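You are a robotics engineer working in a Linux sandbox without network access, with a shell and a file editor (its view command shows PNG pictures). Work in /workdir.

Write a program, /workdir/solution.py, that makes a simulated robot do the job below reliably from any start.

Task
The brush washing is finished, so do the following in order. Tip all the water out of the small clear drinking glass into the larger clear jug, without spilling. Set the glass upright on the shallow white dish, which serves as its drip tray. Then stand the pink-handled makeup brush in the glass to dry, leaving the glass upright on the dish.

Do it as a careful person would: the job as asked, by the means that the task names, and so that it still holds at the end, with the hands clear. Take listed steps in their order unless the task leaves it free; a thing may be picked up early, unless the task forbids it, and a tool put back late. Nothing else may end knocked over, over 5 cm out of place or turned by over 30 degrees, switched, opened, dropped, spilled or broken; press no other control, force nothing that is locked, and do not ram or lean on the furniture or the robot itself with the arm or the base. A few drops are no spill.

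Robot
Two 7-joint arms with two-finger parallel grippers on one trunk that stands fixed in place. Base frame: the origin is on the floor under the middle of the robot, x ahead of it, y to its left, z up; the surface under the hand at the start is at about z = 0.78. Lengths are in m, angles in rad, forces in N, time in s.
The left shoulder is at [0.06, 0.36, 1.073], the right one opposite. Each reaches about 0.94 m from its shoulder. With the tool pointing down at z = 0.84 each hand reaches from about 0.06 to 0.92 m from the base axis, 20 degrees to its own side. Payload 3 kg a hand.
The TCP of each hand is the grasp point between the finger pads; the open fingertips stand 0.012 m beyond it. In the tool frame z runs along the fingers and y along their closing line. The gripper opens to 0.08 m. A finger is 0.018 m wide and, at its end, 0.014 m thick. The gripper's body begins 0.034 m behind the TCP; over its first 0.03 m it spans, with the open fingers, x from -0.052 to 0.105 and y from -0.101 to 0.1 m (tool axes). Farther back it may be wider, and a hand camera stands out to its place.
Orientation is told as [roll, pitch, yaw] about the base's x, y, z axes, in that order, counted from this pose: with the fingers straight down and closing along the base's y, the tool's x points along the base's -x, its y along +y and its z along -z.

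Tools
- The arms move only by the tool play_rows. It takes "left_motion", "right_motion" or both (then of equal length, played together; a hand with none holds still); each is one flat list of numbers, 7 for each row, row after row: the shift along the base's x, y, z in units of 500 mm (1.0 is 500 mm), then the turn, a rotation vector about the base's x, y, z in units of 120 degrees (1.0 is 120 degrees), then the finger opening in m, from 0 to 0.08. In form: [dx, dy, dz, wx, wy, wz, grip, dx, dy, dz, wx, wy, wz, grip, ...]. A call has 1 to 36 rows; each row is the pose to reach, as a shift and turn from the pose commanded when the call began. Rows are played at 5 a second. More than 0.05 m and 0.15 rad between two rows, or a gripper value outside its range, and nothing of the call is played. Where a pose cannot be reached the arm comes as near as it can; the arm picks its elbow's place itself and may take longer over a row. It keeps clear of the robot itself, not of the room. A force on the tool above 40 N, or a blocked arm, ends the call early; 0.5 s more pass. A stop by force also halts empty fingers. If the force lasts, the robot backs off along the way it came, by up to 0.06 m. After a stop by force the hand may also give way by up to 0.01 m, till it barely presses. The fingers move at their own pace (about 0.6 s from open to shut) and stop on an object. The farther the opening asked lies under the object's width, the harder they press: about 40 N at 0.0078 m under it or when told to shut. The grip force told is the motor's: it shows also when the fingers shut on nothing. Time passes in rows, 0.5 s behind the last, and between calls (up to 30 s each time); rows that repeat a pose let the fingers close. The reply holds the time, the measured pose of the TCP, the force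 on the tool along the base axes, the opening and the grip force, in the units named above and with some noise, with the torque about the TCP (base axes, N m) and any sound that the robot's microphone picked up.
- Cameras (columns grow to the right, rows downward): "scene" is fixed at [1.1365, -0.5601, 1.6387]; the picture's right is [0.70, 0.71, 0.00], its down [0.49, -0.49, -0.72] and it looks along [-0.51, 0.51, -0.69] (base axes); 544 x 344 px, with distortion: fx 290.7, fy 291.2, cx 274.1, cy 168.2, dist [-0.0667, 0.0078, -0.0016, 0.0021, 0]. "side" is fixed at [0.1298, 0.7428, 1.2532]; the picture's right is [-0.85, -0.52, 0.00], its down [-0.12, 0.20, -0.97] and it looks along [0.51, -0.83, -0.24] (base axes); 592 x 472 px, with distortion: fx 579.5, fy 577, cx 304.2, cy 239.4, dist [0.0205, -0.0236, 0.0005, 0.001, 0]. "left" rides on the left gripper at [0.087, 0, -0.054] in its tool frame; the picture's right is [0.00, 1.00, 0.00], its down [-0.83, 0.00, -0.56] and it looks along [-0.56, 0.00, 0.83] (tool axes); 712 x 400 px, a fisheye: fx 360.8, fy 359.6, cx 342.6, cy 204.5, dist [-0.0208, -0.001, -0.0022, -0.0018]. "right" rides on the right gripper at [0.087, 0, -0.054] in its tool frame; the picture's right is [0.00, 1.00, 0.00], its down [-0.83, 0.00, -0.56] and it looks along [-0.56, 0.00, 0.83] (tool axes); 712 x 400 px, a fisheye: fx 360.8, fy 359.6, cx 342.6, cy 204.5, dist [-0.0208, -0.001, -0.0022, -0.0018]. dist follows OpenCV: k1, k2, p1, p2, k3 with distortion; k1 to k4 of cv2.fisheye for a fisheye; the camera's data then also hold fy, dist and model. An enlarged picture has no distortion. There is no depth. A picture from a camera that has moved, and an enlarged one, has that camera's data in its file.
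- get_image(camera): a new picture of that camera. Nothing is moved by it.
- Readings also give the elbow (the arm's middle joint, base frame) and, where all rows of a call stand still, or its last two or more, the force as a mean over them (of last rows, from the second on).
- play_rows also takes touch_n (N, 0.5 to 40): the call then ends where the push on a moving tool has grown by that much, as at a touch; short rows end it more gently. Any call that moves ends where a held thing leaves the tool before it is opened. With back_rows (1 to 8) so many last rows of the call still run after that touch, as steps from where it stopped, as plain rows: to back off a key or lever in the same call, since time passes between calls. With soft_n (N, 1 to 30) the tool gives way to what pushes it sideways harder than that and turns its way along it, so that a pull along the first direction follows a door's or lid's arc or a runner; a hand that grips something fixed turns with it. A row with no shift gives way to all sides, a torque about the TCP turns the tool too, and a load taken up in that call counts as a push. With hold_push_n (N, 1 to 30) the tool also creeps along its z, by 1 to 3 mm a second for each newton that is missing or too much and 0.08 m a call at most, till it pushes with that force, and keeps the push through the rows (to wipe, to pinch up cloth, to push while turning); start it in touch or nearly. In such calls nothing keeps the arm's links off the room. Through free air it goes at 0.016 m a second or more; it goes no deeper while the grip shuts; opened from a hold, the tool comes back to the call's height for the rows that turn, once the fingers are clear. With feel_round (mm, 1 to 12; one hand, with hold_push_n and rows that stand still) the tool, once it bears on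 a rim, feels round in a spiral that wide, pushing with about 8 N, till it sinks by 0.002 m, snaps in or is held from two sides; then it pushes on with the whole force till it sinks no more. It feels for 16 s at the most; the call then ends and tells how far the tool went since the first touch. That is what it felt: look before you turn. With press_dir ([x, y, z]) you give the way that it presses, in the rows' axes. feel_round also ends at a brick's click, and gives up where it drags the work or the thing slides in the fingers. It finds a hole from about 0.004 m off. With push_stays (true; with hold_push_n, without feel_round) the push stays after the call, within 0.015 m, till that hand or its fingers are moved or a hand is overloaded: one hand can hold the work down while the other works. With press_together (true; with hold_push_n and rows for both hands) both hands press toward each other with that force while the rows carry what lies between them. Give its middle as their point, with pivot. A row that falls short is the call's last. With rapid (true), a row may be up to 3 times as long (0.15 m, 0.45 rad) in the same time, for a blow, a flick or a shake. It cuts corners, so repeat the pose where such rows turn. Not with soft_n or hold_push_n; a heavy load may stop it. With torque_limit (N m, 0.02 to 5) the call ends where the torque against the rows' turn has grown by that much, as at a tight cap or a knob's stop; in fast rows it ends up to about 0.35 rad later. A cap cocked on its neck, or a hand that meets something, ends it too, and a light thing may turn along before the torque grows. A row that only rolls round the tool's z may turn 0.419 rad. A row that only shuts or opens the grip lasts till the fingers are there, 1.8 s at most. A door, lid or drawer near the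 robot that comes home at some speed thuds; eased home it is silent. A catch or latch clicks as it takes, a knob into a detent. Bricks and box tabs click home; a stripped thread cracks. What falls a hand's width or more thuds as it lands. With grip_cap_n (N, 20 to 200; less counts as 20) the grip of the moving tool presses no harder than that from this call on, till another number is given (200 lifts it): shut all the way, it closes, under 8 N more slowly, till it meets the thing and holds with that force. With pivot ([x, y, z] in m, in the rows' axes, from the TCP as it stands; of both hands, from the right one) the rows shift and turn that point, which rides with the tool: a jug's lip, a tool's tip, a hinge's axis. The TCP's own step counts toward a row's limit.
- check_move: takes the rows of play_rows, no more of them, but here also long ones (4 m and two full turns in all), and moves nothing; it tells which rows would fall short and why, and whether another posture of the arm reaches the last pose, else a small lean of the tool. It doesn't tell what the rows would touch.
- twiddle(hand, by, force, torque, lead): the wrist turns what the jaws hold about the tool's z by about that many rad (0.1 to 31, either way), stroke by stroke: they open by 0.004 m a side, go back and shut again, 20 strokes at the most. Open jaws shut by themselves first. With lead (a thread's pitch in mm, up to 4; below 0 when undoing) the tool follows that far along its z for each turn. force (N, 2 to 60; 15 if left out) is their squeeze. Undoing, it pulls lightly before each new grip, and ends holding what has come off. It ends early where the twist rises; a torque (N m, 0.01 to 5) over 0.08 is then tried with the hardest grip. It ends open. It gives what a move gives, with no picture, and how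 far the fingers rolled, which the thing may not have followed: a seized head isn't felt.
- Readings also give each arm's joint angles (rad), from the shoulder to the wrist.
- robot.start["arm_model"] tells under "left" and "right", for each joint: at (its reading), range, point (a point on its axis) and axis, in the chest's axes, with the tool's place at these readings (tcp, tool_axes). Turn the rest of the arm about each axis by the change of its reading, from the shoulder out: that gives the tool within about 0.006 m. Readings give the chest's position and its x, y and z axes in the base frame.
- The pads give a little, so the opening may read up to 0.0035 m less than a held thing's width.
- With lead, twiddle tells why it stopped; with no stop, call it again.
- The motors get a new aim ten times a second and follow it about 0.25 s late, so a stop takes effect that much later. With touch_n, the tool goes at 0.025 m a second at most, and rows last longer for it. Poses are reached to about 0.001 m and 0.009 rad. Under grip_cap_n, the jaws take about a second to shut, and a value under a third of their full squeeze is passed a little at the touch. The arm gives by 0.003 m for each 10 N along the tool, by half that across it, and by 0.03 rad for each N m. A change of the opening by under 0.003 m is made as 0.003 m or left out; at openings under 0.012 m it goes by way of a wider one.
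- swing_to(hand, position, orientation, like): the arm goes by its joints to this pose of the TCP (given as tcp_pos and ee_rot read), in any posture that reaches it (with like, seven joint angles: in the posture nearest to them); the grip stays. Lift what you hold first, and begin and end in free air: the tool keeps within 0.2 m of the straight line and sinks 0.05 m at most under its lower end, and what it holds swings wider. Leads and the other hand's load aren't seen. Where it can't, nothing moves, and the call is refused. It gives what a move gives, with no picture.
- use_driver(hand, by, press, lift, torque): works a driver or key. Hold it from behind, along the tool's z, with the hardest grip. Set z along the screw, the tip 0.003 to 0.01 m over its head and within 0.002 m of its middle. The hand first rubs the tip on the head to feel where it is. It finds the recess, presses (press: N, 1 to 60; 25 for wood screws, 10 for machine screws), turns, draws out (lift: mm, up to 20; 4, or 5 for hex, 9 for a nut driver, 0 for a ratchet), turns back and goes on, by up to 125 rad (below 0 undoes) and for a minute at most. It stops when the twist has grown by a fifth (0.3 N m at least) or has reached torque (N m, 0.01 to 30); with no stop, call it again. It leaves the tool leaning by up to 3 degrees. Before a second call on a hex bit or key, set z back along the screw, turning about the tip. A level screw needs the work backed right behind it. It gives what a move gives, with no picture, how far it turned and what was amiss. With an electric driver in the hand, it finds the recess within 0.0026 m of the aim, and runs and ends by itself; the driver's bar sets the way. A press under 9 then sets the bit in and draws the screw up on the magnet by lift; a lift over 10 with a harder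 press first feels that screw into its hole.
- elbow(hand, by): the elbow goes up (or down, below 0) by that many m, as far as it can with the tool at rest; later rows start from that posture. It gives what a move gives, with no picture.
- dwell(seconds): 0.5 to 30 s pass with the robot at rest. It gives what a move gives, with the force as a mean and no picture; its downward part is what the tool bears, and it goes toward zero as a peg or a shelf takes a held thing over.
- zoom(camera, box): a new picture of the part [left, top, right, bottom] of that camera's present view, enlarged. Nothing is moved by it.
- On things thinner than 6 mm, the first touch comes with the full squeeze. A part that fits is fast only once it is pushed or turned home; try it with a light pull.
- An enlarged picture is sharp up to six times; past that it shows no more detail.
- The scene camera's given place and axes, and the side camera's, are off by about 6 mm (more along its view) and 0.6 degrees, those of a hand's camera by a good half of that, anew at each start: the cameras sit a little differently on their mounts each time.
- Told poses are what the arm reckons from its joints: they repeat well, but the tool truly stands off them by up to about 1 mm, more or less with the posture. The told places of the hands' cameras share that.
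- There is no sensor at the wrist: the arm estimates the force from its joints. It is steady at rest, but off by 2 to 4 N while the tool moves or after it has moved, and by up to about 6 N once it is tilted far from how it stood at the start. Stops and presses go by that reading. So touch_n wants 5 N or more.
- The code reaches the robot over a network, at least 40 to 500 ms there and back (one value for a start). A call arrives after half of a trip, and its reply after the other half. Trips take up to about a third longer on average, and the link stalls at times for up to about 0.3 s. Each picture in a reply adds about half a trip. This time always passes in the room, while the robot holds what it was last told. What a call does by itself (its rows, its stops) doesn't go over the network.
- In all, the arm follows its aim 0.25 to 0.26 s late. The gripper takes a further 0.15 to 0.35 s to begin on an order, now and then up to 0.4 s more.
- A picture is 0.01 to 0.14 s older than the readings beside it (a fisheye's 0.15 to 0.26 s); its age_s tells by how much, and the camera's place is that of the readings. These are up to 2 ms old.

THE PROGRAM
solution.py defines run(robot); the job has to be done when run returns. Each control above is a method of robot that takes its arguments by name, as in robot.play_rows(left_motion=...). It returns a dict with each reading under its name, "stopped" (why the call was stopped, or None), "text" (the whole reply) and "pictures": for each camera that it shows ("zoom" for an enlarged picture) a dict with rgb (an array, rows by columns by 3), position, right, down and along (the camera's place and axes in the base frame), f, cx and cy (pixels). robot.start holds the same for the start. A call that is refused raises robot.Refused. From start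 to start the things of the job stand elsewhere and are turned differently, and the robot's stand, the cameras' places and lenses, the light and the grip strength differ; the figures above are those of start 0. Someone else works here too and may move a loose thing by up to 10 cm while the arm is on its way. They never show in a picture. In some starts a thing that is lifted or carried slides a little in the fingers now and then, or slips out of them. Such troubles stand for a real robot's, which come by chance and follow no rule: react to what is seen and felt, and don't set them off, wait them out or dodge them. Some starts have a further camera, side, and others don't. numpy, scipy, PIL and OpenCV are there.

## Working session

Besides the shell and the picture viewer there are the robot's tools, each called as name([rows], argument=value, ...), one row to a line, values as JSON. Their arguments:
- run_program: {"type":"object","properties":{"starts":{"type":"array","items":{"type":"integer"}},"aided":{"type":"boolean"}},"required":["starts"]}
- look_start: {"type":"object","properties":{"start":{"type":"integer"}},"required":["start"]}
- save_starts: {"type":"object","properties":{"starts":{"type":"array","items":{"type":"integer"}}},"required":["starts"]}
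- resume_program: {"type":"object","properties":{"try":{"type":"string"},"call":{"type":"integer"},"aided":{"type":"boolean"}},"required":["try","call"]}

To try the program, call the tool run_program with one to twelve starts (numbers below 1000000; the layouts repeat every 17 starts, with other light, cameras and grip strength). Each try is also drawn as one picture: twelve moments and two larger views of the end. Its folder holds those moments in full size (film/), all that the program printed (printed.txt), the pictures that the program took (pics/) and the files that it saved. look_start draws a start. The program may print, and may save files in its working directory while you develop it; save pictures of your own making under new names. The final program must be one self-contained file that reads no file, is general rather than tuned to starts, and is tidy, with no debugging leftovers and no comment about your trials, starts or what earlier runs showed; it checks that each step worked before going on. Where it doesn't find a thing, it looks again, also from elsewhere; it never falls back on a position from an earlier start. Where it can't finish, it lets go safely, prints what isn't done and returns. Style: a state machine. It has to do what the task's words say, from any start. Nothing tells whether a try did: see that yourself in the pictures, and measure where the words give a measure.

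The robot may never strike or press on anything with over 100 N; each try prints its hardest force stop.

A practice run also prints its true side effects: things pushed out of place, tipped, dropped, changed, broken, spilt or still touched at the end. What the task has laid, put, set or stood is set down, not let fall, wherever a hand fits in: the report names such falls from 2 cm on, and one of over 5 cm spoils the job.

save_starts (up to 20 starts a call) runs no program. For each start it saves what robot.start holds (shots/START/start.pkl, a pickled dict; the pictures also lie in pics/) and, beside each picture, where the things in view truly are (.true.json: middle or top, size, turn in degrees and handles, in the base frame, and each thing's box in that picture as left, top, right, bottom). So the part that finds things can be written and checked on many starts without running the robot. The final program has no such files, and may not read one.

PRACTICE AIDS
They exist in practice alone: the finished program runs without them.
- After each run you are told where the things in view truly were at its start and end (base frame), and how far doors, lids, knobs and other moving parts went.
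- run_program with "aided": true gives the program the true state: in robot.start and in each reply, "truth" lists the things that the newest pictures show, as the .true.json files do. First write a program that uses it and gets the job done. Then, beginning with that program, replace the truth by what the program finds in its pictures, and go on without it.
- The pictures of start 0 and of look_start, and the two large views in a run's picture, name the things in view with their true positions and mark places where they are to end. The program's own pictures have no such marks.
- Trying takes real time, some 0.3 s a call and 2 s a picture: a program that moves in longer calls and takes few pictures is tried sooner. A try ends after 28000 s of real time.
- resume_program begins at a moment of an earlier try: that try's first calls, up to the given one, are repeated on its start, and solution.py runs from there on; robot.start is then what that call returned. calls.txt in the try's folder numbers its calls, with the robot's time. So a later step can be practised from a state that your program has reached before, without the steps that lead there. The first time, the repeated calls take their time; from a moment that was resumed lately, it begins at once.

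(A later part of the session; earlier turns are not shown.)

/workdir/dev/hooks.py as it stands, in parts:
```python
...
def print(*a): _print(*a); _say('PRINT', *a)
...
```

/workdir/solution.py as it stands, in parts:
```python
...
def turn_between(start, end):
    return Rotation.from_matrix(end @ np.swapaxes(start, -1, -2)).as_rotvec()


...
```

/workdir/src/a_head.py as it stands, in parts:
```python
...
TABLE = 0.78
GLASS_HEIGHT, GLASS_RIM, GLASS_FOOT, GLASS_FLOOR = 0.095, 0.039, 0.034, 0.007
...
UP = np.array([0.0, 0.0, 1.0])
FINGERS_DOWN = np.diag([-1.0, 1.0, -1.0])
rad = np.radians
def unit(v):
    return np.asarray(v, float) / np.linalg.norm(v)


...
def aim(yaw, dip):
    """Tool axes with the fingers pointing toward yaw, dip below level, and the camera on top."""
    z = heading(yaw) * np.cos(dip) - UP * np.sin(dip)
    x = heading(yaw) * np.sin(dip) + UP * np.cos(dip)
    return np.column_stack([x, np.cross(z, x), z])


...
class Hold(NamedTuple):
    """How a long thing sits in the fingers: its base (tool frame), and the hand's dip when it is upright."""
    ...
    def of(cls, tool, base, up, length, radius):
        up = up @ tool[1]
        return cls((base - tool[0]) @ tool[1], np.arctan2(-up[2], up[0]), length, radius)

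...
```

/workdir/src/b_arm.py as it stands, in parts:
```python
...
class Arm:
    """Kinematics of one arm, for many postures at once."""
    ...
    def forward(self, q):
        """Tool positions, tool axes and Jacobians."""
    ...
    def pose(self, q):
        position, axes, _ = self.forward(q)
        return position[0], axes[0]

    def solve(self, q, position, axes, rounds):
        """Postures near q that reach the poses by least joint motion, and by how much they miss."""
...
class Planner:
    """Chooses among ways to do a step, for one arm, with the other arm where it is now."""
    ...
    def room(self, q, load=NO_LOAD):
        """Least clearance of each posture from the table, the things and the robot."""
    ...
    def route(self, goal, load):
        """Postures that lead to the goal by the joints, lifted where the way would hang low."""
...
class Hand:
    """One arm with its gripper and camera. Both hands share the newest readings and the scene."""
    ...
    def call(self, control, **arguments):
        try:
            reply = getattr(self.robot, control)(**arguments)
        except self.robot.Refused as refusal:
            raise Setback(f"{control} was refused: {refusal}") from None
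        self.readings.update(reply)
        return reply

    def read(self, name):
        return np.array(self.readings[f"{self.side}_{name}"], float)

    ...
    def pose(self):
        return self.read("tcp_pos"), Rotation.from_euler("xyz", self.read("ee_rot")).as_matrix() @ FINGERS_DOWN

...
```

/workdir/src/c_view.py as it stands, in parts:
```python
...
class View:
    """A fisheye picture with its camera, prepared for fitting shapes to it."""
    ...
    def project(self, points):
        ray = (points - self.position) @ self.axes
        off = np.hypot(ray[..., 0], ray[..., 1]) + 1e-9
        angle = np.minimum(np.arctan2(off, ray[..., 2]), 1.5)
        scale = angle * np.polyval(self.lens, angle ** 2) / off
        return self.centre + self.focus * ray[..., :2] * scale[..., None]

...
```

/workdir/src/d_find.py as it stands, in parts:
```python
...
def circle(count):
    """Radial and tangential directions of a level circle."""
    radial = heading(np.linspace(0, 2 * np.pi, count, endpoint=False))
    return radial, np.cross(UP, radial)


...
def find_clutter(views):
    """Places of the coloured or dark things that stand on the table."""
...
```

run_program(starts=[2,3,4,6,7,9,14], aided=true)

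```text
start 2: the program ran to its end; ended at 127 s after 73 calls; force stops 0; side effects: none; picture: runs/014_start2/film.png
truly, at the start (base frame, m): rinse glass middle [0.564, 0.358, 0.828], turned -140.0 degrees; water jug middle [0.667, 0.08, 0.852], turned -46.0 degrees; trinket dish middle [0.586, -0.179, 0.792], turned -53.0 degrees; makeup brush middle [0.755, -0.307, 0.796], turned 89.0 degrees
truly, at the end (base frame, m): rinse glass middle [0.587, -0.179, 0.836], turned 173.0 degrees; water jug middle [0.667, 0.08, 0.852], turned -46.0 degrees; trinket dish middle [0.586, -0.179, 0.792], turned -53.0 degrees; makeup brush middle [0.598, -0.173, 0.87], turned 31.0 degrees; polish cap middle [0.83, 0.07, 0.821], turned 90.0 degrees; makeup brush middle [0.89, -0.08, 0.796], turned 176.0 degrees; nail polish middle [0.83, 0.07, 0.805], turned 90.0 degrees
truly, parts that move: middle table drawer slides from 0 (shut) to 330 (open) mm: 0 at the start, 0 to 0 on the way, 0 at the end; left table drawer slides from 0 (shut) to 330 (open) mm: 0 at the start, 0 to 0 on the way, 0 at the end; right table drawer slides from 0 (shut) to 330 (open) mm: 0 at the start, 0 to 0 on the way, 0 at the end; soap pump slides from 0 (shut) to 13 (open) mm: -0 at the start, -0 to -0 on the way, -0 at the end
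Done: the water is in the jug, the glass on the dish and the brush in the glass.

start 3: the program ran to its end; ended at 119 s after 72 calls; force stops 0; side effects: none; picture: runs/014_start3/film.png
truly, at the start (base frame, m): rinse glass middle [0.651, 0.284, 0.828], turned -88.0 degrees; water jug middle [0.631, 0.095, 0.852], turned 137.0 degrees; trinket dish middle [0.592, -0.11, 0.792], turned -153.0 degrees; makeup brush middle [0.62, -0.355, 0.796], turned 16.0 degrees
truly, at the end (base frame, m): rinse glass middle [0.592, -0.108, 0.836], turned -45.0 degrees; water jug middle [0.631, 0.095, 0.852], turned 137.0 degrees; trinket dish middle [0.591, -0.108, 0.792], turned -153.0 degrees; makeup brush middle [0.603, -0.103, 0.871], turned 9.0 degrees; polish cap middle [0.83, 0.07, 0.821], turned 90.0 degrees; makeup brush middle [0.89, -0.08, 0.796], turned 176.0 degrees; nail polish middle [0.83, 0.07, 0.805], turned 90.0 degrees; lipstick cap middle [0.84, 0.23, 0.83], turned 90.0 degrees; middle table drawer middle [0.719, 0.049, 0.671], slid to 0.0 (shut 0.0, open 0.33)
truly, parts that move: middle table drawer slides from 0 (shut) to 330 (open) mm: 0 at the start, 0 to 0 on the way, 0 at the end; left table drawer slides from 0 (shut) to 330 (open) mm: 0 at the start, 0 to 0 on the way, 0 at the end; powder compact lid turns from 0 (shut) to 115 (open) degrees: -0 at the start, -0 to -0 on the way, -0 at the end; right table drawer slides from 0 (shut) to 330 (open) mm: 0 at the start, 0 to 0 on the way, 0 at the end
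Done: the water is in the jug, the glass on the dish and the brush in the glass.

start 4: the program ran to its end; ended at 96 s after 55 calls; force stops 0; side effects: none; picture: runs/014_start4/film.png
truly, at the start (base frame, m): rinse glass middle [0.717, 0.464, 0.828], turned -1.0 degrees; water jug middle [0.594, 0.087, 0.852], turned -25.0 degrees; trinket dish middle [0.603, -0.199, 0.792], turned -62.0 degrees; makeup brush middle [0.594, -0.442, 0.796], turned -91.0 degrees
truly, at the end (base frame, m): rinse glass middle [0.717, 0.464, 0.828], turned -2.0 degrees; water jug middle [0.594, 0.087, 0.852], turned -25.0 degrees; trinket dish middle [0.603, -0.199, 0.792], turned -62.0 degrees; makeup brush middle [0.594, -0.442, 0.796], turned -91.0 degrees; lipstick cap middle [0.84, 0.28, 0.83], turned 90.0 degrees; microfiber cloth middle [0.925, 0.49, 0.791], its own corners [[0.993, 0.382, 0.783], [1.013, 0.614, 0.784], [0.833, 0.602, 0.783], [0.854, 0.364, 0.785]], 69% lying open; lipstick middle [0.84, 0.28, 0.814], turned 90.0 degrees; lipstick cap middle [0.95, 0.31, 0.83], turned 90.0 degrees; lipstick middle [0.95, 0.31, 0.814], turned 90.0 degrees; lipstick cap middle [0.89, 0.2, 0.83], turned 90.0 degrees; lipstick middle [0.89, 0.2, 0.814], turned 90.0 degrees; glass cleaner trigger middle [1.103, 0.47, 1.005], turned to -0.0 degrees (shut 0.0, open 20.0)
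truly, parts that move: left table drawer slides from 0 (shut) to 330 (open) mm: 0 at the start, 0 to 0 on the way, 0 at the end; glass cleaner trigger turns from 0 (shut) to 20 (open) degrees: -0 at the start, -0 to -0 on the way, -0 at the end; middle table drawer slides from 0 (shut) to 330 (open) mm: 0 at the start, 0 to 0 on the way, 0 at the end; powder compact lid turns from 0 (shut) to 115 (open) degrees: -0 at the start, -0 to -0 on the way, -0 at the end
SET_GLASS: swing_to was refused: it found no way there; nothing moved
SET_GLASS: swing_to was refused: it found no way there; nothing moved
SET_GLASS: swing_to was refused: it found no way there; nothing moved
SET_GLASS: swing_to was refused: it found no way there; nothing moved
Not done: setting the glass on the dish; standing the brush in the glass

start 6: the program ran to its end; ended at 95 s after 59 calls; force stops 0; side effects: none; picture: runs/014_start6/film.png
truly, at the start (base frame, m): rinse glass middle [0.681, 0.251, 0.828], turned -141.0 degrees; water jug middle [0.699, 0.022, 0.852], turned 146.0 degrees; trinket dish middle [0.633, -0.175, 0.792], turned -31.0 degrees; makeup brush middle [0.632, -0.35, 0.796], turned -83.0 degrees
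truly, at the end (base frame, m): rinse glass middle [0.683, 0.25, 0.828], turned -146.0 degrees; water jug middle [0.699, 0.022, 0.852], turned 146.0 degrees; trinket dish middle [0.633, -0.175, 0.792], turned -31.0 degrees; makeup brush middle [0.632, -0.35, 0.796], turned -83.0 degrees; lipstick cap middle [0.89, 0.23, 0.83], turned 90.0 degrees; lipstick middle [0.89, 0.23, 0.814], turned 90.0 degrees; polish cap middle [0.88, 0.07, 0.821], turned 90.0 degrees; lipstick cap middle [0.94, 0.15, 0.83], turned 90.0 degrees; nail polish middle [0.88, 0.07, 0.805], turned 90.0 degrees; lipstick middle [0.94, 0.15, 0.814], turned 90.0 degrees; lipstick cap middle [1.0, 0.26, 0.83], turned 90.0 degrees; lipstick middle [1.0, 0.26, 0.814], turned 90.0 degrees; right table drawer middle [0.769, -0.58, 0.671], slid to 0.0 (shut 0.0, open 0.33); microfiber cloth middle [0.975, 0.44, 0.791], its own corners [[1.043, 0.332, 0.783], [1.063, 0.564, 0.784], [0.883, 0.552, 0.783], [0.904, 0.314, 0.785]], 69% lying open
truly, parts that move: right table drawer slides from 0 (shut) to 330 (open) mm: 0 at the start, 0 to 0 on the way, 0 at the end; middle table drawer slides from 0 (shut) to 330 (open) mm: 0 at the start, 0 to 0 on the way, 0 at the end; powder compact lid turns from 0 (shut) to 115 (open) degrees: -0 at the start, -0 to -0 on the way, -0 at the end
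SET_GLASS: swing_to was refused: it found no way there; nothing moved
SET_GLASS: swing_to was refused: it found no way there; nothing moved
SET_GLASS: swing_to was refused: it found no way there; nothing moved
SET_GLASS: swing_to was refused: it found no way there; nothing moved
Not done: setting the glass on the dish; standing the brush in the glass

start 7: the program ran to its end; ended at 129 s after 72 calls; force stops 0; side effects: none; picture: runs/014_start7/film.png
truly, at the start (base frame, m): rinse glass middle [0.564, 0.322, 0.828], turned 110.0 degrees; water jug middle [0.677, -0.007, 0.852], turned -27.0 degrees; trinket dish middle [0.665, -0.246, 0.792], turned -170.0 degrees; makeup brush middle [0.702, -0.561, 0.796], turned -25.0 degrees
truly, at the end (base frame, m): rinse glass middle [0.665, -0.245, 0.836], turned 150.0 degrees; water jug middle [0.677, -0.007, 0.852], turned -26.0 degrees; trinket dish middle [0.665, -0.245, 0.792], turned -169.0 degrees; makeup brush middle [0.678, -0.245, 0.87], turned 6.0 degrees; polish cap middle [0.83, 0.02, 0.821], turned 90.0 degrees; makeup brush middle [0.89, -0.13, 0.796], turned 176.0 degrees; nail polish middle [0.83, 0.02, 0.805], turned 90.0 degrees; lipstick cap middle [0.89, 0.1, 0.83], turned 90.0 degrees; polish cap middle [0.92, 0.0, 0.821], turned 110.0 degrees; lipstick cap middle [0.84, 0.18, 0.83], turned 90.0 degrees; lipstick middle [0.89, 0.1, 0.814], turned 90.0 degrees; lipstick middle [0.84, 0.18, 0.814], turned 90.0 degrees; nail polish middle [0.92, 0.0, 0.805], turned 110.0 degrees
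truly, parts that move: right table drawer slides from 0 (shut) to 330 (open) mm: 0 at the start, 0 to 0 on the way, 0 at the end; left table drawer slides from 0 (shut) to 330 (open) mm: 0 at the start, 0 to 0 on the way, 0 at the end; middle table drawer slides from 0 (shut) to 330 (open) mm: 0 at the start, 0 to 0 on the way, 0 at the end; powder compact lid turns from 0 (shut) to 115 (open) degrees: -0 at the start, -0 to -0 on the way, -0 at the end; iron heat dial turns from 0 (shut) to 270 (open) degrees: 0 at the start, 0 to 0 on the way, 0 at the end
Done: the water is in the jug, the glass on the dish and the brush in the glass.

start 9: the program ran to its end; ended at 132 s after 78 calls; force stops 0; side effects: none; picture: runs/014_start9/film.png
truly, at the start (base frame, m): rinse glass middle [0.518, 0.459, 0.828], turned 106.0 degrees; water jug middle [0.359, 0.127, 0.852], turned -177.0 degrees; trinket dish middle [0.353, -0.261, 0.792], turned 88.0 degrees; makeup brush middle [0.313, -0.427, 0.796], turned -80.0 degrees; polish cap middle [0.58, 0.12, 0.821], turned 90.0 degrees; makeup brush middle [0.64, -0.03, 0.796], turned 176.0 degrees; polish cap middle [0.67, 0.1, 0.821], turned 110.0 degrees
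truly, at the end (base frame, m): rinse glass middle [0.354, -0.262, 0.836], turned 102.0 degrees; water jug middle [0.359, 0.127, 0.852], turned -177.0 degrees; trinket dish middle [0.353, -0.262, 0.792], turned 88.0 degrees; makeup brush middle [0.353, -0.25, 0.87], turned 103.0 degrees; polish cap middle [0.58, 0.12, 0.821], turned 90.0 degrees; makeup brush middle [0.64, -0.03, 0.796], turned 176.0 degrees; nail polish middle [0.58, 0.12, 0.805], turned 90.0 degrees; right table drawer middle [0.469, -0.53, 0.671], slid to 0.0 (shut 0.0, open 0.33)
truly, parts that move: right table drawer slides from 0 (shut) to 330 (open) mm: 0 at the start, 0 to 0 on the way, 0 at the end; glass cleaner trigger turns from 0 (shut) to 20 (open) degrees: -0 at the start, -0 to -0 on the way, -0 at the end; left table drawer slides from 0 (shut) to 330 (open) mm: 0 at the start, 0 to 0 on the way, 0 at the end; middle table drawer slides from 0 (shut) to 330 (open) mm: 0 at the start, 0 to 0 on the way, 0 at the end; powder compact lid turns from 0 (shut) to 115 (open) degrees: -0 at the start, -0 to -0 on the way, -0 at the end
Done: the water is in the jug, the glass on the dish and the brush in the glass.

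start 14: the program ran to its end; ended at 50 s after 27 calls; force stops 0; side effects: none; picture: runs/014_start14/film.png
truly, at the start (base frame, m): rinse glass middle [0.743, 0.315, 0.828], turned -133.0 degrees; water jug middle [0.74, 0.027, 0.852], turned -166.0 degrees; trinket dish middle [0.628, -0.139, 0.792], turned -24.0 degrees; makeup brush middle [0.807, -0.284, 0.796], turned 30.0 degrees
truly, at the end (base frame, m): rinse glass middle [0.744, 0.315, 0.828], turned -133.0 degrees; water jug middle [0.74, 0.027, 0.852], turned -166.0 degrees; trinket dish middle [0.628, -0.139, 0.792], turned -24.0 degrees; makeup brush middle [0.807, -0.284, 0.796], turned 30.0 degrees; lipstick cap middle [0.89, 0.23, 0.83], turned 90.0 degrees; lipstick middle [0.89, 0.23, 0.814], turned 90.0 degrees; polish cap middle [0.88, 0.07, 0.821], turned 90.0 degrees; lipstick cap middle [0.94, 0.15, 0.83], turned 90.0 degrees; lipstick middle [0.94, 0.15, 0.814], turned 90.0 degrees; nail polish middle [0.88, 0.07, 0.805], turned 90.0 degrees; lipstick cap middle [1.0, 0.26, 0.83], turned 90.0 degrees; lipstick middle [1.0, 0.26, 0.814], turned 90.0 degrees; microfiber cloth middle [0.975, 0.44, 0.791], its own corners [[1.043, 0.331, 0.783], [1.063, 0.564, 0.784], [0.883, 0.551, 0.783], [0.904, 0.313, 0.785]], 69% lying open; polish cap middle [0.97, 0.05, 0.821], turned 110.0 degrees; middle table drawer middle [0.769, 0.049, 0.671], slid to 0.0 (shut 0.0, open 0.33); nail polish middle [0.97, 0.05, 0.805], turned 110.0 degrees
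truly, parts that move: middle table drawer slides from 0 (shut) to 330 (open) mm: 0 at the start, 0 to 0 on the way, 0 at the end; powder compact lid turns from 0 (shut) to 115 (open) degrees: -0 at the start, -0 to -0 on the way, -0 at the end
POUR: the left arm has no free way
POUR: the left arm has no free way
POUR: the left arm has no free way
POUR: the left arm has no free way
Not done: emptying the glass into the jug; setting the glass on the dish; standing the brush in the glass
```

```bash
cd /workdir && for s in 4 6; do echo == $s; grep -E "plan|LOOK|PRINT" runs/014_start$s/dbg.txt | cut -c1-170 | sed -n '5,22p'; sed -n '30,44p' runs/014_start$s/calls.txt | tr '\n' ';'; done; echo == 14; grep -E "plan|LOOK|PRINT" runs/014_start14/dbg.txt | cut -c1-170 | sed -n '5,13p'; grep -A1 -E "g_up" runs/012_start14/dbg.txt | cut -c1-170;  grep -E "plan" runs/012_start14/dbg.txt | cut -c1-170
```

```text
== 4
   plan 80.0 [ 0.021  -0.1257 -0.0483  2.1687  0.032   1.0935 -1.4375] [0.1504 0.2133 0.8682 0.3238] 0
   plan -40.0 [-0.2934  0.1085 -0.1608  2.1701  1.3006  0.9054  1.0954] [0.2302 0.0679 0.8595 0.1702] 6
LOOK take_glass_L1 t 16.2 [0.638  0.5265 1.0401] w 0.08 F [-0.9  0.6  0.6] q [-0.302  0.108 -0.152  2.173  1.306  0.902  1.089]
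LOOK take_glass_L2 t 18.6 [0.6507 0.5204 0.9407] w 0.08 F [-1.2  2.7 -0.3] q [-0.38   0.372 -0.124  2.147  1.686  1.114  0.675]
LOOK take_glass_L3 t 21.1 [0.663  0.5093 0.8397] w 0.08 F [-1.1  2.9 -0.3] q [-0.48   0.716 -0.056  2.023  1.881  1.395  0.393]
LOOK take_glass_L4 t 25.5 [0.7125 0.4676 0.8352] w 0.08 F [-2.6  5.2 -1. ] q [-0.415  0.771  0.003  1.922  1.958  1.302  0.419]
   plan -130.0 [-0.408  0.349  0.012  2.066  1.883  1.197  0.688] [0.2311 0.1898 0.313  0.1792] 0
LOOK pour_L1 t 37.2 [0.6829 0.2161 1.0197] w 0.0714 F [-2.6  0.8 -1.1] q [-0.065  0.735  0.096  1.22   0.658  1.829  0.855]
LOOK pour_L2 t 39.6 [0.6254 0.1462 1.0371] w 0.0714 F [-1.2 -0.6 -1.9] q [0.096 0.445 0.065 1.599 0.634 1.574 0.881]
LOOK pour_L3 t 43.9 [0.6237 0.144  1.0102] w 0.0714 F [-1.3 -0.6 -1.7] q [0.206 0.353 0.037 1.752 0.442 1.3   0.932]
LOOK pour_L4 t 58.5 [0.6255 0.1463 1.0371] w 0.0714 F [-4.8 -1.5 -3. ] q [0.098 0.443 0.065 1.599 0.63  1.574 0.887]
   plan 80.0 [ 0.021  -0.1257 -0.0483  2.1687  0.032   1.0935 -1.4375] [0.0099 0.2133 0.8682 0.3238] 0
LOOK set_glass_R1 t 61.4 [ 0.571  -0.369   1.0893] w 0.08 F [-0.8 -0.5  0.9] q [ 0.037 -0.126 -0.065  2.169  0.037  1.093 -1.447]
   plan -30.0 [ 1.5749  0.4114 -0.9082  1.9377 -1.6727 -0.0377 -1.1016] [ 2.9007 -0.0001  0.2459  0.128 ] 20
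PRINT SET_GLASS: swing_to was refused: it found no way there; nothing moved
   plan 80.0 [ 0.0121 -0.1164 -0.0425  2.1583  0.0333  1.0948 -1.4412] [0.0102 0.1997 0.8786 0.3234] 0
LOOK set_glass_R2 t 68.0 [ 0.5733 -0.3708  1.0891] w 0.08 F [-1.8 -0.1  0.1] q [ 0.035 -0.12  -0.063  2.162  0.023  1.091 -1.431]
   plan -30.0 [ 1.5746  0.4106 -0.9077  1.9381 -1.6742 -0.0371 -1.1007] [2.673  0.     0.2458 0.1282] 20
30 61.4 s play_rows;31 61.6 s get_image;32 65.6 s swing_to;33 67.0 s play_rows;34 68.0 s play_rows;35 68.2 s get_image;36 70.3 s play_rows;37 71.4 s play_rows;38 71.6 s get_image;39 73.6 s play_rows;40 74.7 s play_rows;41 74.9 s get_image;42 76.9 s play_rows;43 79.1 s swing_to;44 81.1 s swing_to;== 6
   plan False [ 0.3715 -0.7126  0.0001  2.3108  0.0637  1.7058  0.3745] [0.0647 0.1415 0.726  0.293 ] 0
LOOK survey_L2 t 8.7 [0.3298 0.2404 1.2195] w 0.0799 F [-3.  -0.6  0.2] q [ 0.372 -0.716 -0.002  2.314  0.063  1.702  0.375]
   plan False [ 0.3703 -0.7131  0.0005  2.3114  0.0639  1.7059  0.3744] [0.0659 0.1413 0.7255 0.293 ] 0
LOOK survey_R2 t 12.8 [ 0.3297 -0.2399  1.22  ] w 0.0799 F [ 0.6  0.1 -1.3] q [ 0.372 -0.716  0.     2.313  0.065  1.705  0.374]
   plan False [0.5647 0.2349 0.0085 1.3545 0.093  1.6988 0.5785] [0.1187 0.1138 0.9045 0.2881] 0
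LOOK survey_R3 t 17.6 [ 0.5501 -0.0197  1.2205] w 0.0799 F [-0.4 -1.6  0.2] q [0.511 0.236 0.073 1.353 0.08  1.698 0.585]
   plan 80.0 [-0.5361  0.206   0.0891  2.1039  1.1186  1.5176  0.7985] [0.1772 0.2619 0.9329 0.2925] 0
   plan -40.0 [-0.1026 -0.1135  0.124   2.4417  1.6235  0.5498  1.0884] [0.2564 0.092  0.5178 0.2027] 5
LOOK take_glass_L1 t 26.8 [0.6035 0.3168 1.0398] w 0.0799 F [-1.3 -1.7 -4.2] q [-0.077 -0.113  0.096  2.443  1.621  0.555  1.084]
LOOK take_glass_L2 t 29.0 [0.6169 0.3065 0.9404] w 0.0799 F [-1.3 -1.8 -3.6] q [-0.11   0.168  0.054  2.433  2.145  0.862  0.468]
LOOK take_glass_L3 t 31.3 [0.6272 0.2952 0.8402] w 0.0799 F [ 1.2 -2.7 -5.7] q [-0.175  0.56   0.045  2.34   2.269  1.309  0.169]
LOOK take_glass_L4 t 35.6 [0.6775 0.2526 0.835 ] w 0.0799 F [-2.2 -1.1 -7.3] q [-0.115  0.646  0.098  2.18   2.361  1.222  0.178]
   plan -110.0 [-0.117  0.176  0.141  2.302  2.307  0.99   0.461] [0.3582 0.1482 0.2732 0.1494] 0
LOOK pour_L1 t 45.7 [0.7632 0.165  1.0199] w 0.0709 F [-1.8 -0.4 -3.4] q [0.01  0.834 0.059 1.087 0.857 1.583 1.127]
LOOK pour_L2 t 47.8 [0.7345 0.0765 1.0372] w 0.0709 F [-0.8 -0.7 -4.4] q [0.178 0.693 0.047 1.244 0.773 1.398 1.222]
LOOK pour_L3 t 51.8 [0.7357 0.077  1.0071] w 0.0709 F [ 0.5  0.2 -2.8] q [ 0.298  0.681 -0.037  1.276  0.569  1.286  1.299]
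LOOK pour_L4 t 65.9 [0.7343 0.076  1.0366] w 0.0709 F [-1.9  0.6 -4. ] q [0.166 0.693 0.068 1.248 0.759 1.389 1.229]
   plan 80.0 [-0.5163  0.2057  0.0681  2.1036  1.1214  1.5208  0.7972] [0.0109 0.262  0.9332 0.2925] 0
30 58.2 s play_rows;31 60.8 s dwell;32 65.0 s play_rows;33 65.9 s play_rows;34 66.0 s get_image;35 67.5 s play_rows;36 68.5 s play_rows;37 68.6 s get_image;38 70.4 s play_rows;39 71.3 s play_rows;40 71.4 s get_image;41 73.2 s play_rows;42 74.2 s play_rows;43 74.2 s get_image;44 76.0 s play_rows;== 14
   plan 80.0 [ 0.1156 -0.0506 -0.0339  2.0839  0.0359  1.0996 -1.3309] [0.1365 0.2279 0.953  0.3198] 0
   plan 20.0 [ 0.2945  0.0108 -0.1632  2.2963 -1.7345  0.3929 -1.102 ] [0.8093 0.0653 0.3613 0.1855] 10
LOOK take_glass_L1 t 16.2 [0.6466 0.2809 1.0393] w 0.0802 F [ 1.1  1.4 -1.4] q [ 0.15   0.01  -0.021  2.297 -1.74   0.389 -1.1  ]
LOOK take_glass_L2 t 18.8 [0.6643 0.2851 0.9407] w 0.0802 F [-0.3  0.1 -3.2] q [ 0.195  0.258  0.024  2.29  -2.318  0.768 -0.454]
LOOK take_glass_L3 t 21.4 [0.6774 0.2921 0.8399] w 0.0802 F [ 1.5 -0.1 -2.5] q [ 0.26   0.611  0.019  2.231 -2.478  1.262 -0.192]
LOOK take_glass_L4 t 26.0 [0.7394 0.3141 0.8357] w 0.0802 F [-0.1  0.  -5. ] q [ 0.213  0.71  -0.017  2.03  -2.541  1.148 -0.213]
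   plan None None [    inf -0.0661  0.2941  0.0936] 0
PRINT POUR: the left arm has no free way
   plan None None [    inf -0.0661  0.2941  0.0937] 0
g_up t 22.8 [0.7382 0.3181 1.0252] w 0.0737 F [ 1.4  1.2 -8.2] q [-0.234  0.326  0.143  2.086  2.129  0.99   0.571] None
   inhand rinse glass [-0.0078 -0.0001  0.0055] tilt 0 yaw -133.0 [0.742, 0.315, 1.017]
plan 0 [ 0.2438 -0.2145  0.002   1.8964  0.0427  1.6289  0.2447] [0.038  0.1617 1.1405 0.3263]
plan 0 [ 0.2434 -0.2142  0.003   1.8961  0.043   1.6289  0.245 ] [0.0264 0.2291 1.1407 0.3263]
plan 1.4 [ 0.1019 -0.0378 -0.0139  2.0694  0.0341  1.1018 -1.3237] [0.1324 0.2302 0.9675 0.3189]
plan -0.6981317007977318 [-0.178   0.0662  0.0585  2.2325  1.475   0.6412  1.1376] [0.228  0.0796 0.6656 0.1739]
plan -1.7453292519943295 [-0.234  0.326  0.143  2.086  2.129  0.99   0.571] [0.6079 0.1604 0.22   0.1092]
plan -0.17453292519943295 [ 0.8095  0.2271  0.0345  2.0296 -1.5051  0.5392 -1.2286] [0.4887 0.0485 0.5396 0.1461]
plan -1.4 [ 0.4344  0.0129 -0.0244  1.9671  0.3059  1.0081 -1.1304] [0.207  0.1998 1.0698 0.3149]
plan None None 0
SETBACK no plan
```

```bash
cd /workdir && grep -E "plan|PRINT" runs/014_start6/dbg.txt | cut -c1-170 | sed -n '9,14p'; grep "find" runs/014_start6/dbg.txt | head -20 | cut -c1-100; cat > dev/v2.py <<'E'
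import pickle,glob,os,sys,numpy as np
np.set_printoptions(precision=4,suppress=True,linewidth=200)
for f in ('a_head','c_view','d_find','b_arm','e_job'): exec(open(f'/workdir/src/{f}.py').read())
def load(d): return pickle.load(open(d+'/log.pkl','rb'))
def mk(e): return View(e[2],e[3]['pose'][1]@e[3]['shift'])
def looks(name,pat):
    for d in sorted(sum((glob.glob('/workdir/runs/'+p) for p in pat.split()),[])):
        for e in load(d):
            if e[0]==name: yield d.split('/')[-1],mk(e),e[3]
def grid(ims,n,path='/tmp/a.png'):
    while len(ims)%n: ims.append(ims[0]*0)
    cv2.imwrite(path,np.vstack([np.hstack(ims[i:i+n]) for i in range(0,len(ims),n)]))
E
cat > /tmp/t2.py <<'E'
exec(open('/workdir/dev/v2.py').read())
ims=[]
for s in (4,6,14):
    V=[mk(e) for e in load(f'runs/014_start{s}') if e[0].startswith('survey')]
    c=find_clutter(V)
    for v in V[:2]:
        im=v.rgb[...,::-1].astype(np.uint8).copy()
        for p in v.project(np.c_[c,np.full(len(c),TABLE+.015)]): cv2.circle(im,tuple(np.round(p).astype(int).tolist()),2,(0,255,0),-1)
        ims.append(im)
grid(ims,2)
E
python /tmp/t2.py
```

```text
   plan 80.0 [-0.5163  0.2057  0.0681  2.1036  1.1214  1.5208  0.7972] [0.0109 0.262  0.9332 0.2925] 0
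   plan -10.0 [ 0.8057  0.3071  0.0782  1.9225 -1.4568  0.5799 -1.2733] [0.5748 0.0562 0.5776 0.1223] 9
PRINT SET_GLASS: swing_to was refused: it found no way there; nothing moved
   plan 80.0 [-0.5116  0.2139  0.072   2.0929  1.1257  1.5154  0.8025] [0.0128 0.2641 0.9439 0.2913] 0
   plan -10.0 [ 0.8055  0.3076  0.0779  1.9219 -1.4567  0.5795 -1.2737] [0.5752 0.0559 0.5775 0.1222] 9
PRINT SET_GLASS: swing_to was refused: it found no way there; nothing moved
   find jug 0.38 1.22 [0.7076 0.0085 0.78  ]   err [-2.6 -6. ]
   find dish 0.38 0.63 [0.9043 0.4397 0.78  ]   err [271.3 614.7]
   find glass 0.38 0.95 [0.6763 0.2465 0.78  ]   err [-4.7 -4.5]
   find brush 0.38 0.49 [0.957 0.245 0.79 ] -164.3  
   find jug 0.38 1.24 [0.7105 0.0145 0.78  ]   err [0.3 0.1]
   find dish 0.38 1.47 [ 0.63   -0.1749  0.78  ]   err [-3.   0.1]
   find glass 0.38 0.59 [ 0.6012 -0.1855  0.78  ]   err [ -79.8 -436.5]
   find brush 0.38 1.67 [ 0.623  -0.3127  0.79  ] -83.9  
   find jug 0.38 0.76 [0.7037 0.0075 0.78  ]   err [-6.5 -7. ]
   find dish 0.38 0.56 [0.7513 0.5482 0.78  ]   err [118.3 723.2]
   find glass 0.38 0.93 [0.6758 0.2454 0.78  ]   err [-5.2 -5.6]
   find brush 0.38 0.07 [0.4233 0.6098 0.79  ] -111.6  
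   find jug 0.38 0.73 [ 0.6242 -0.175   0.78  ]   err [ -86.  -189.4]
   find dish 0.38 1.43 [ 0.6292 -0.1744  0.78  ]   err [-3.8  0.6]
   find glass 0.38 0.56 [ 0.2218 -0.4397  0.78  ]   err [-459.2 -690.7]
   find brush 0.38 1.61 [ 0.6213 -0.3107  0.79  ] -84.8  
   find jug 0.38 1.33 [0.7092 0.0146 0.78  ]   err [-1.   0.1]
   find dish 0.38 1.45 [ 0.6309 -0.173   0.78  ]   err [-2.1  2. ]
   find glass 0.38 1.31 [0.6804 0.2522 0.78  ]   err [-0.6  1.2]
   find brush 0.38 1.51 [ 0.6245 -0.31    0.79  ] -84.2  
```

View /tmp/a.png

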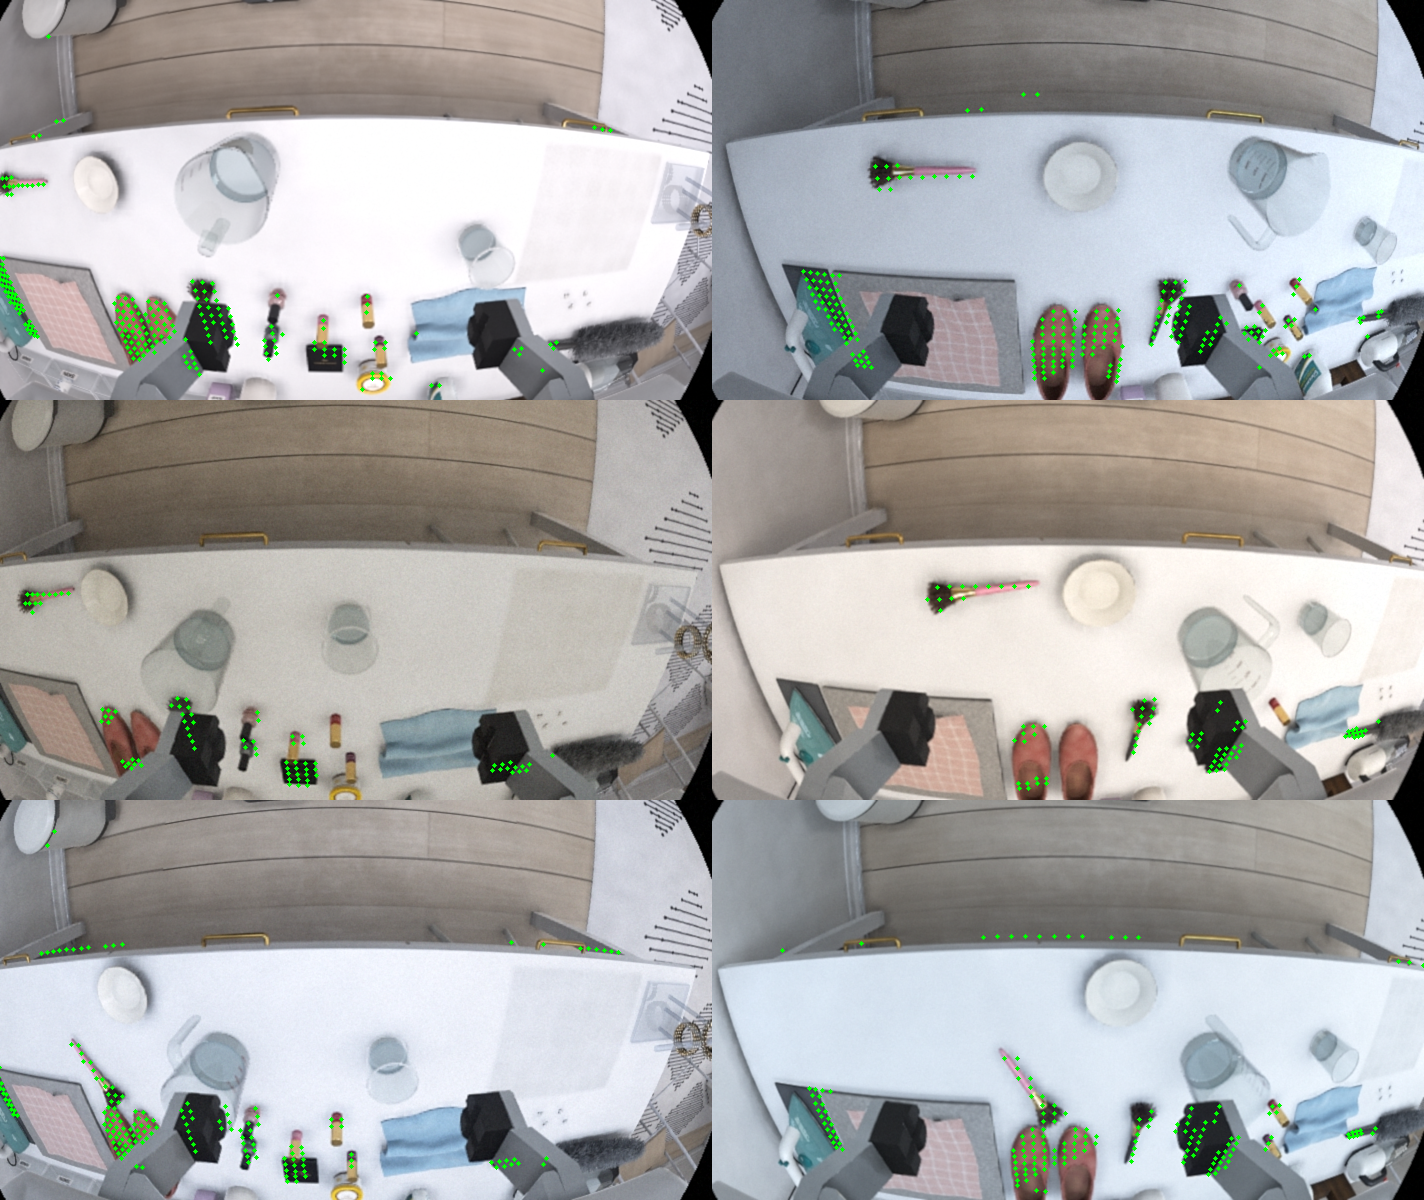

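```bash
cd /workdir && cat >> dev/v2.py <<'E'
def arms(s):
    st=pickle.load(open(f'/workdir/shots/{s}/start.pkl','rb'))
    return [Arm(st['arm_model'][k],np.array(st['chest position']),np.array(st['chest axes'])) for k in ('left','right')]
E
cat > /tmp/t3.py <<'E'
exec(open('/workdir/dev/v2.py').read())
def show(s,q,oq,goal,posts):
    L,R=arms(s); q=np.array(q); p=L.pose(q); q=L.solve(q,p[0][None]+.05*UP,p[1][None],20)[0][0]
    pl=Planner(L,q,R,np.array(oq),posts,())
    H=Hold.of((np.array([-.0055,0,.055]),aim(0.,rad(4.5))),np.zeros(3),UP,GLASS_HEIGHT,GLASS_RIM)
    stops=pl.route(np.array(goal),H.balls)
    print(s,'from',q,L.pose(q)[0])
    for a,b in zip(np.r_[[q],stops],stops):
        w=np.linspace(a,b,15); P=L.forward(w)[0]; d=unit(P[-1]-P[0]); dev=np.linalg.norm(np.cross(P-P[0],d),axis=1).max()
        print('  ',b,P[-1],'dev %.3f sink %.3f room %.3f'%(dev,min(P[0,2],P[-1,2])-P[:,2].min(),pl.room(w,H.balls).min()))
show(6,[0.166,0.693,0.068,1.248,0.759,1.389,1.229],[-0.5163,0.2057,0.0681,2.1036,1.1214,1.5208,0.7972],[0.8057,0.3071,0.0782,1.9225,-1.4568,0.5799,-1.2733],[(.71,.014,.103,.925)])
show(4,[0.098,0.443,0.065,1.599,0.63,1.574,0.887],[0.021,-0.1257,-0.0483,2.1687,0.032,1.0935,-1.4375],[1.5749,0.4114,-0.9082,1.9377,-1.6727,-0.0377,-1.1016],[(.582,.093,.103,.925)])
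L,R=arms(6); print(L.low,L.high)
E
python /tmp/t3.py; grep -c swing runs/014_start6/calls.txt; sed -n '18,60p' runs/014_start6/calls.txt | tr '\n' ';'
```

```text
6 from [0.1611 0.6651 0.0682 1.1766 0.7497 1.4641 1.295 ] [0.734  0.0767 1.0862]
   [ 0.4834  0.4861  0.0732  1.5495 -0.3536  1.022   0.0109] [0.6882 0.0277 1.0231] dev 0.026 sink 0.003 room 0.050
   [ 0.8057  0.3071  0.0782  1.9225 -1.4568  0.5799 -1.2733] [ 0.5362 -0.1551  1.04  ] dev 0.023 sink 0.000 room 0.054
4 from [0.0905 0.4056 0.0667 1.5334 0.632  1.6603 0.9437] [0.6248 0.1464 1.0872]
   [ 0.8327  0.4085 -0.4208  1.7355 -0.5203  0.8113 -0.079 ] [0.715  0.1046 1.0444] dev 0.064 sink 0.028 room 0.047
   [ 1.5749  0.4114 -0.9082  1.9377 -1.6727 -0.0377 -1.1016] [ 0.5173 -0.1502  1.04  ] dev 0.063 sink 0.000 room 0.080
[-2.8623 -1.7279 -2.8623  0.1047 -2.8623 -0.576  -3.6477] [2.8623 1.7279 2.8623 3.0369 2.8623 3.1241 2.0769]
10
18 31.4 s get_image;19 35.6 s play_rows;20 35.7 s get_image;21 37.7 s play_rows;22 40.5 s play_rows;23 45.7 s play_rows;24 45.7 s get_image;25 47.8 s play_rows;26 47.9 s get_image;27 49.4 s play_rows;28 51.8 s play_rows;29 51.9 s get_image;30 58.2 s play_rows;31 60.8 s dwell;32 65.0 s play_rows;33 65.9 s play_rows;34 66.0 s get_image;35 67.5 s play_rows;36 68.5 s play_rows;37 68.6 s get_image;38 70.4 s play_rows;39 71.3 s play_rows;40 71.4 s get_image;41 73.2 s play_rows;42 74.2 s play_rows;43 74.2 s get_image;44 76.0 s play_rows;45 77.0 s play_rows;46 77.1 s get_image;47 78.8 s play_rows;48 80.9 s swing_to;49 82.8 s swing_to;50 83.6 s play_rows;51 86.2 s play_rows;52 89.5 s play_rows;53 90.7 s play_rows;54 92.5 s play_rows;55 95.3 s play_rows;
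```

```bash
cd /workdir && cat src/a_head.py src/c_view.py src/d_find.py src/b_arm.py > solution.py && python - >> solution.py <<'E'
import pickle,numpy as np
st=pickle.load(open('/workdir/shots/6/start.pkl','rb'))
import json
print("MODEL=",json.loads(json.dumps(st['arm_model'],default=lambda a:np.asarray(a).tolist())))
print('''
def run(robot):
    if 'arm_model' not in robot.start: robot.start['arm_model']=MODEL
    rd=dict(robot.start); L,R=Hand(robot,'left',rd,None),Hand(robot,'right',rd,None)
    q0=L.read('joint angles'); goal=np.array([0.8057,0.3071,0.0782,1.9225,-1.4568,0.5799,-1.2733])
    print(q0,L.pose[0],R.pose[0])
    def swing(q,name):
        p,A=L.arm.pose(q)
        try:
            L.call("swing_to",hand='left',position=p.tolist(),orientation=Rotation.from_matrix(A@FINGERS_DOWN).as_euler('xyz').tolist(),like=q.tolist()); print(name,'ok',rd['time'],p.round(3),(L.read('joint angles')-q).round(2)); return True
        except Setback as e: print(name,e); return False
    mid=(q0+goal)/2; p,A=L.arm.pose(mid)
    for lift in (0,.02,.04,.07,.1):
        if swing(L.arm.solve(mid,p[None]+lift*UP,A[None],20)[0][0],f'mid {lift}'):
            swing(q0,'back'); break
    for sh in (.25,.75,1):
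        if swing(q0+sh*(goal-q0),f'share {sh}') and sh<1: swing(q0,'back')
''')
E
```

```text
(no output)
```

resume_program(try="runs/014_start6", call=37, aided=true)

```text
start 6: the program ran to its end; ended at 73 s after 9 calls; force stops 0; side effects: rinse glass tipped; rinse glass is still touched; picture: runs/015_start6/film.png
truly, at the start (base frame, m): rinse glass middle [0.681, 0.251, 0.828], turned -141.0 degrees; water jug middle [0.699, 0.022, 0.852], turned 146.0 degrees; trinket dish middle [0.633, -0.175, 0.792], turned -31.0 degrees; makeup brush middle [0.632, -0.35, 0.796], turned -83.0 degrees
truly, at the end (base frame, m): rinse glass middle [0.736, 0.078, 1.077], turned 147.0 degrees; water jug middle [0.699, 0.022, 0.852], turned 146.0 degrees; trinket dish middle [0.633, -0.175, 0.792], turned -31.0 degrees; makeup brush middle [0.632, -0.35, 0.796], turned -83.0 degrees; polish cap middle [0.88, 0.07, 0.821], turned 90.0 degrees; nail polish middle [0.88, 0.07, 0.805], turned 90.0 degrees; lipstick cap middle [0.94, 0.15, 0.83], turned 90.0 degrees; lipstick cap middle [0.89, 0.23, 0.83], turned 90.0 degrees; polish cap middle [0.97, 0.05, 0.821], turned 110.0 degrees; lipstick middle [0.94, 0.15, 0.814], turned 90.0 degrees; lipstick middle [0.89, 0.23, 0.814], turned 90.0 degrees; nail polish middle [0.97, 0.05, 0.805], turned 110.0 degrees; makeup brush middle [0.94, -0.08, 0.796], turned 176.0 degrees; lipstick cap middle [1.0, 0.26, 0.83], turned 90.0 degrees; middle table drawer middle [0.769, 0.049, 0.671], slid to 0.0 (shut 0.0, open 0.33); lipstick middle [1.0, 0.26, 0.814], turned 90.0 degrees
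truly, parts that move: right table drawer slides from 0 (shut) to 330 (open) mm: 0 at the start, 0 to 0 on the way, 0 at the end; middle table drawer slides from 0 (shut) to 330 (open) mm: 0 at the start, 0 to 0 on the way, 0 at the end; powder compact lid turns from 0 (shut) to 115 (open) degrees: -0 at the start, -0 to -0 on the way, -0 at the end
[0.157 0.674 0.073 1.161 0.747 1.475 1.295] [0.7348 0.0757 1.0873] [ 0.5884 -0.4116  1.0399]
mid 0 swing_to was refused: it found no way there; nothing moved
mid 0.02 swing_to was refused: it found no way there; nothing moved
mid 0.04 swing_to was refused: it found no way there; nothing moved
mid 0.07 swing_to was refused: it found no way there; nothing moved
mid 0.1 swing_to was refused: it found no way there; nothing moved
share 0.25 ok 70.9 [0.707 0.063 1.027] [-0.    0.    0.01 -0.01 -0.01  0.01  0.  ]
back ok 72.6 [0.735 0.076 1.087] [-0.03  0.    0.05  0.   -0.03 -0.01  0.01]
share 0.75 swing_to was refused: it found no way there; nothing moved
share 1 swing_to was refused: it found no way there; nothing moved
```

```bash
cd /workdir && python - <<'E'
s=open('solution.py').read(); i=s.index("    mid=(q0+goal)/2")
s=s[:i]+'''    last=q0
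    for sh in np.arange(.125,1.01,.125):
        q=q0+sh*(goal-q0); p,A=L.arm.pose(q)
        if not swing(q,f'share {sh} {q.round(2)} up {A[2].round(2)}'):
            here,ax=L.pose
            print(L.call('check_move',left_motion=np.r_[(p-here)/.5,turn_between(ax,A)/rad(120),0].tolist())['text'][:400])
'''
open('solution.py','w').write(s)
E
```

```text
(no output)
```

resume_program(try="runs/014_start6", call=37, aided=true)

```text
start 6: the program ran to its end; ended at 78 s after 8 calls; force stops 0; side effects: rinse glass is still touched; picture: runs/016_start6/film.png
truly, at the start (base frame, m): rinse glass middle [0.681, 0.251, 0.828], turned -141.0 degrees; water jug middle [0.699, 0.022, 0.852], turned 146.0 degrees; trinket dish middle [0.633, -0.175, 0.792], turned -31.0 degrees; makeup brush middle [0.632, -0.35, 0.796], turned -83.0 degrees
truly, at the end (base frame, m): rinse glass middle [0.538, -0.155, 1.031], turned -114.0 degrees; water jug middle [0.699, 0.022, 0.852], turned 146.0 degrees; trinket dish middle [0.633, -0.175, 0.792], turned -31.0 degrees; makeup brush middle [0.632, -0.35, 0.796], turned -83.0 degrees; right table drawer middle [0.769, -0.58, 0.671], slid to 0.0 (shut 0.0, open 0.33)
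truly, parts that move: middle table drawer slides from 0 (shut) to 330 (open) mm: 0 at the start, 0 to 0 on the way, 0 at the end; powder compact lid turns from 0 (shut) to 115 (open) degrees: -0 at the start, -0 to -0 on the way, -0 at the end; right table drawer slides from 0 (shut) to 330 (open) mm: 0 at the start, 0 to 0 on the way, 0 at the end
[0.157 0.674 0.073 1.161 0.747 1.475 1.295] [0.7346 0.0756 1.0872] [ 0.5888 -0.4119  1.0401]
share 0.125 [0.24 0.63 0.07 1.26 0.47 1.36 0.97] up [ 0.46 -0.16 -0.87] ok 69.9 [0.719 0.069 1.049] [ 0.02 -0.   -0.03 -0.    0.01  0.   -0.01]
share 0.25 [0.32 0.58 0.07 1.35 0.2  1.25 0.65] up [ 0.17 -0.15 -0.97] ok 71.1 [0.707 0.063 1.027] [ 0.   -0.   -0.    0.   -0.   -0.01  0.  ]
share 0.375 [ 0.4   0.54  0.07  1.45 -0.08  1.14  0.33] up [-0.03  0.03 -1.  ] ok 72.3 [0.699 0.051 1.02 ] [ 0.    0.   -0.   -0.    0.    0.01  0.  ]
share 0.5 [ 0.48  0.49  0.08  1.54 -0.35  1.03  0.01] up [-0.06  0.28 -0.96] ok 73.5 [0.689 0.027 1.023] [-0.01 -0.    0.01 -0.   -0.01  0.    0.  ]
share 0.625 [ 0.56  0.44  0.08  1.64 -0.63  0.92 -0.31] up [ 0.1   0.48 -0.87] ok 74.7 [ 0.673 -0.009  1.032] [-0.02  0.    0.02 -0.   -0.01  0.01  0.01]
share 0.75 [ 0.64  0.4   0.08  1.73 -0.91  0.8  -0.63] up [ 0.38  0.52 -0.76] ok 76.0 [ 0.644 -0.056  1.041] [-0.04  0.    0.04 -0.   -0.03  0.01  0.02]
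share 0.875 [ 0.72  0.35  0.08  1.83 -1.18  0.69 -0.95] up [ 0.67  0.35 -0.65] ok 77.2 [ 0.599 -0.108  1.045] [-0.02  0.    0.02 -0.   -0.01  0.    0.  ]
share 1.0 [ 0.81  0.31  0.08  1.92 -1.46  0.58 -1.27] up [ 0.82  0.   -0.57] ok 78.4 [ 0.536 -0.155  1.04 ] [-0.04 -0.    0.05  0.   -0.02  0.01  0.01]
```

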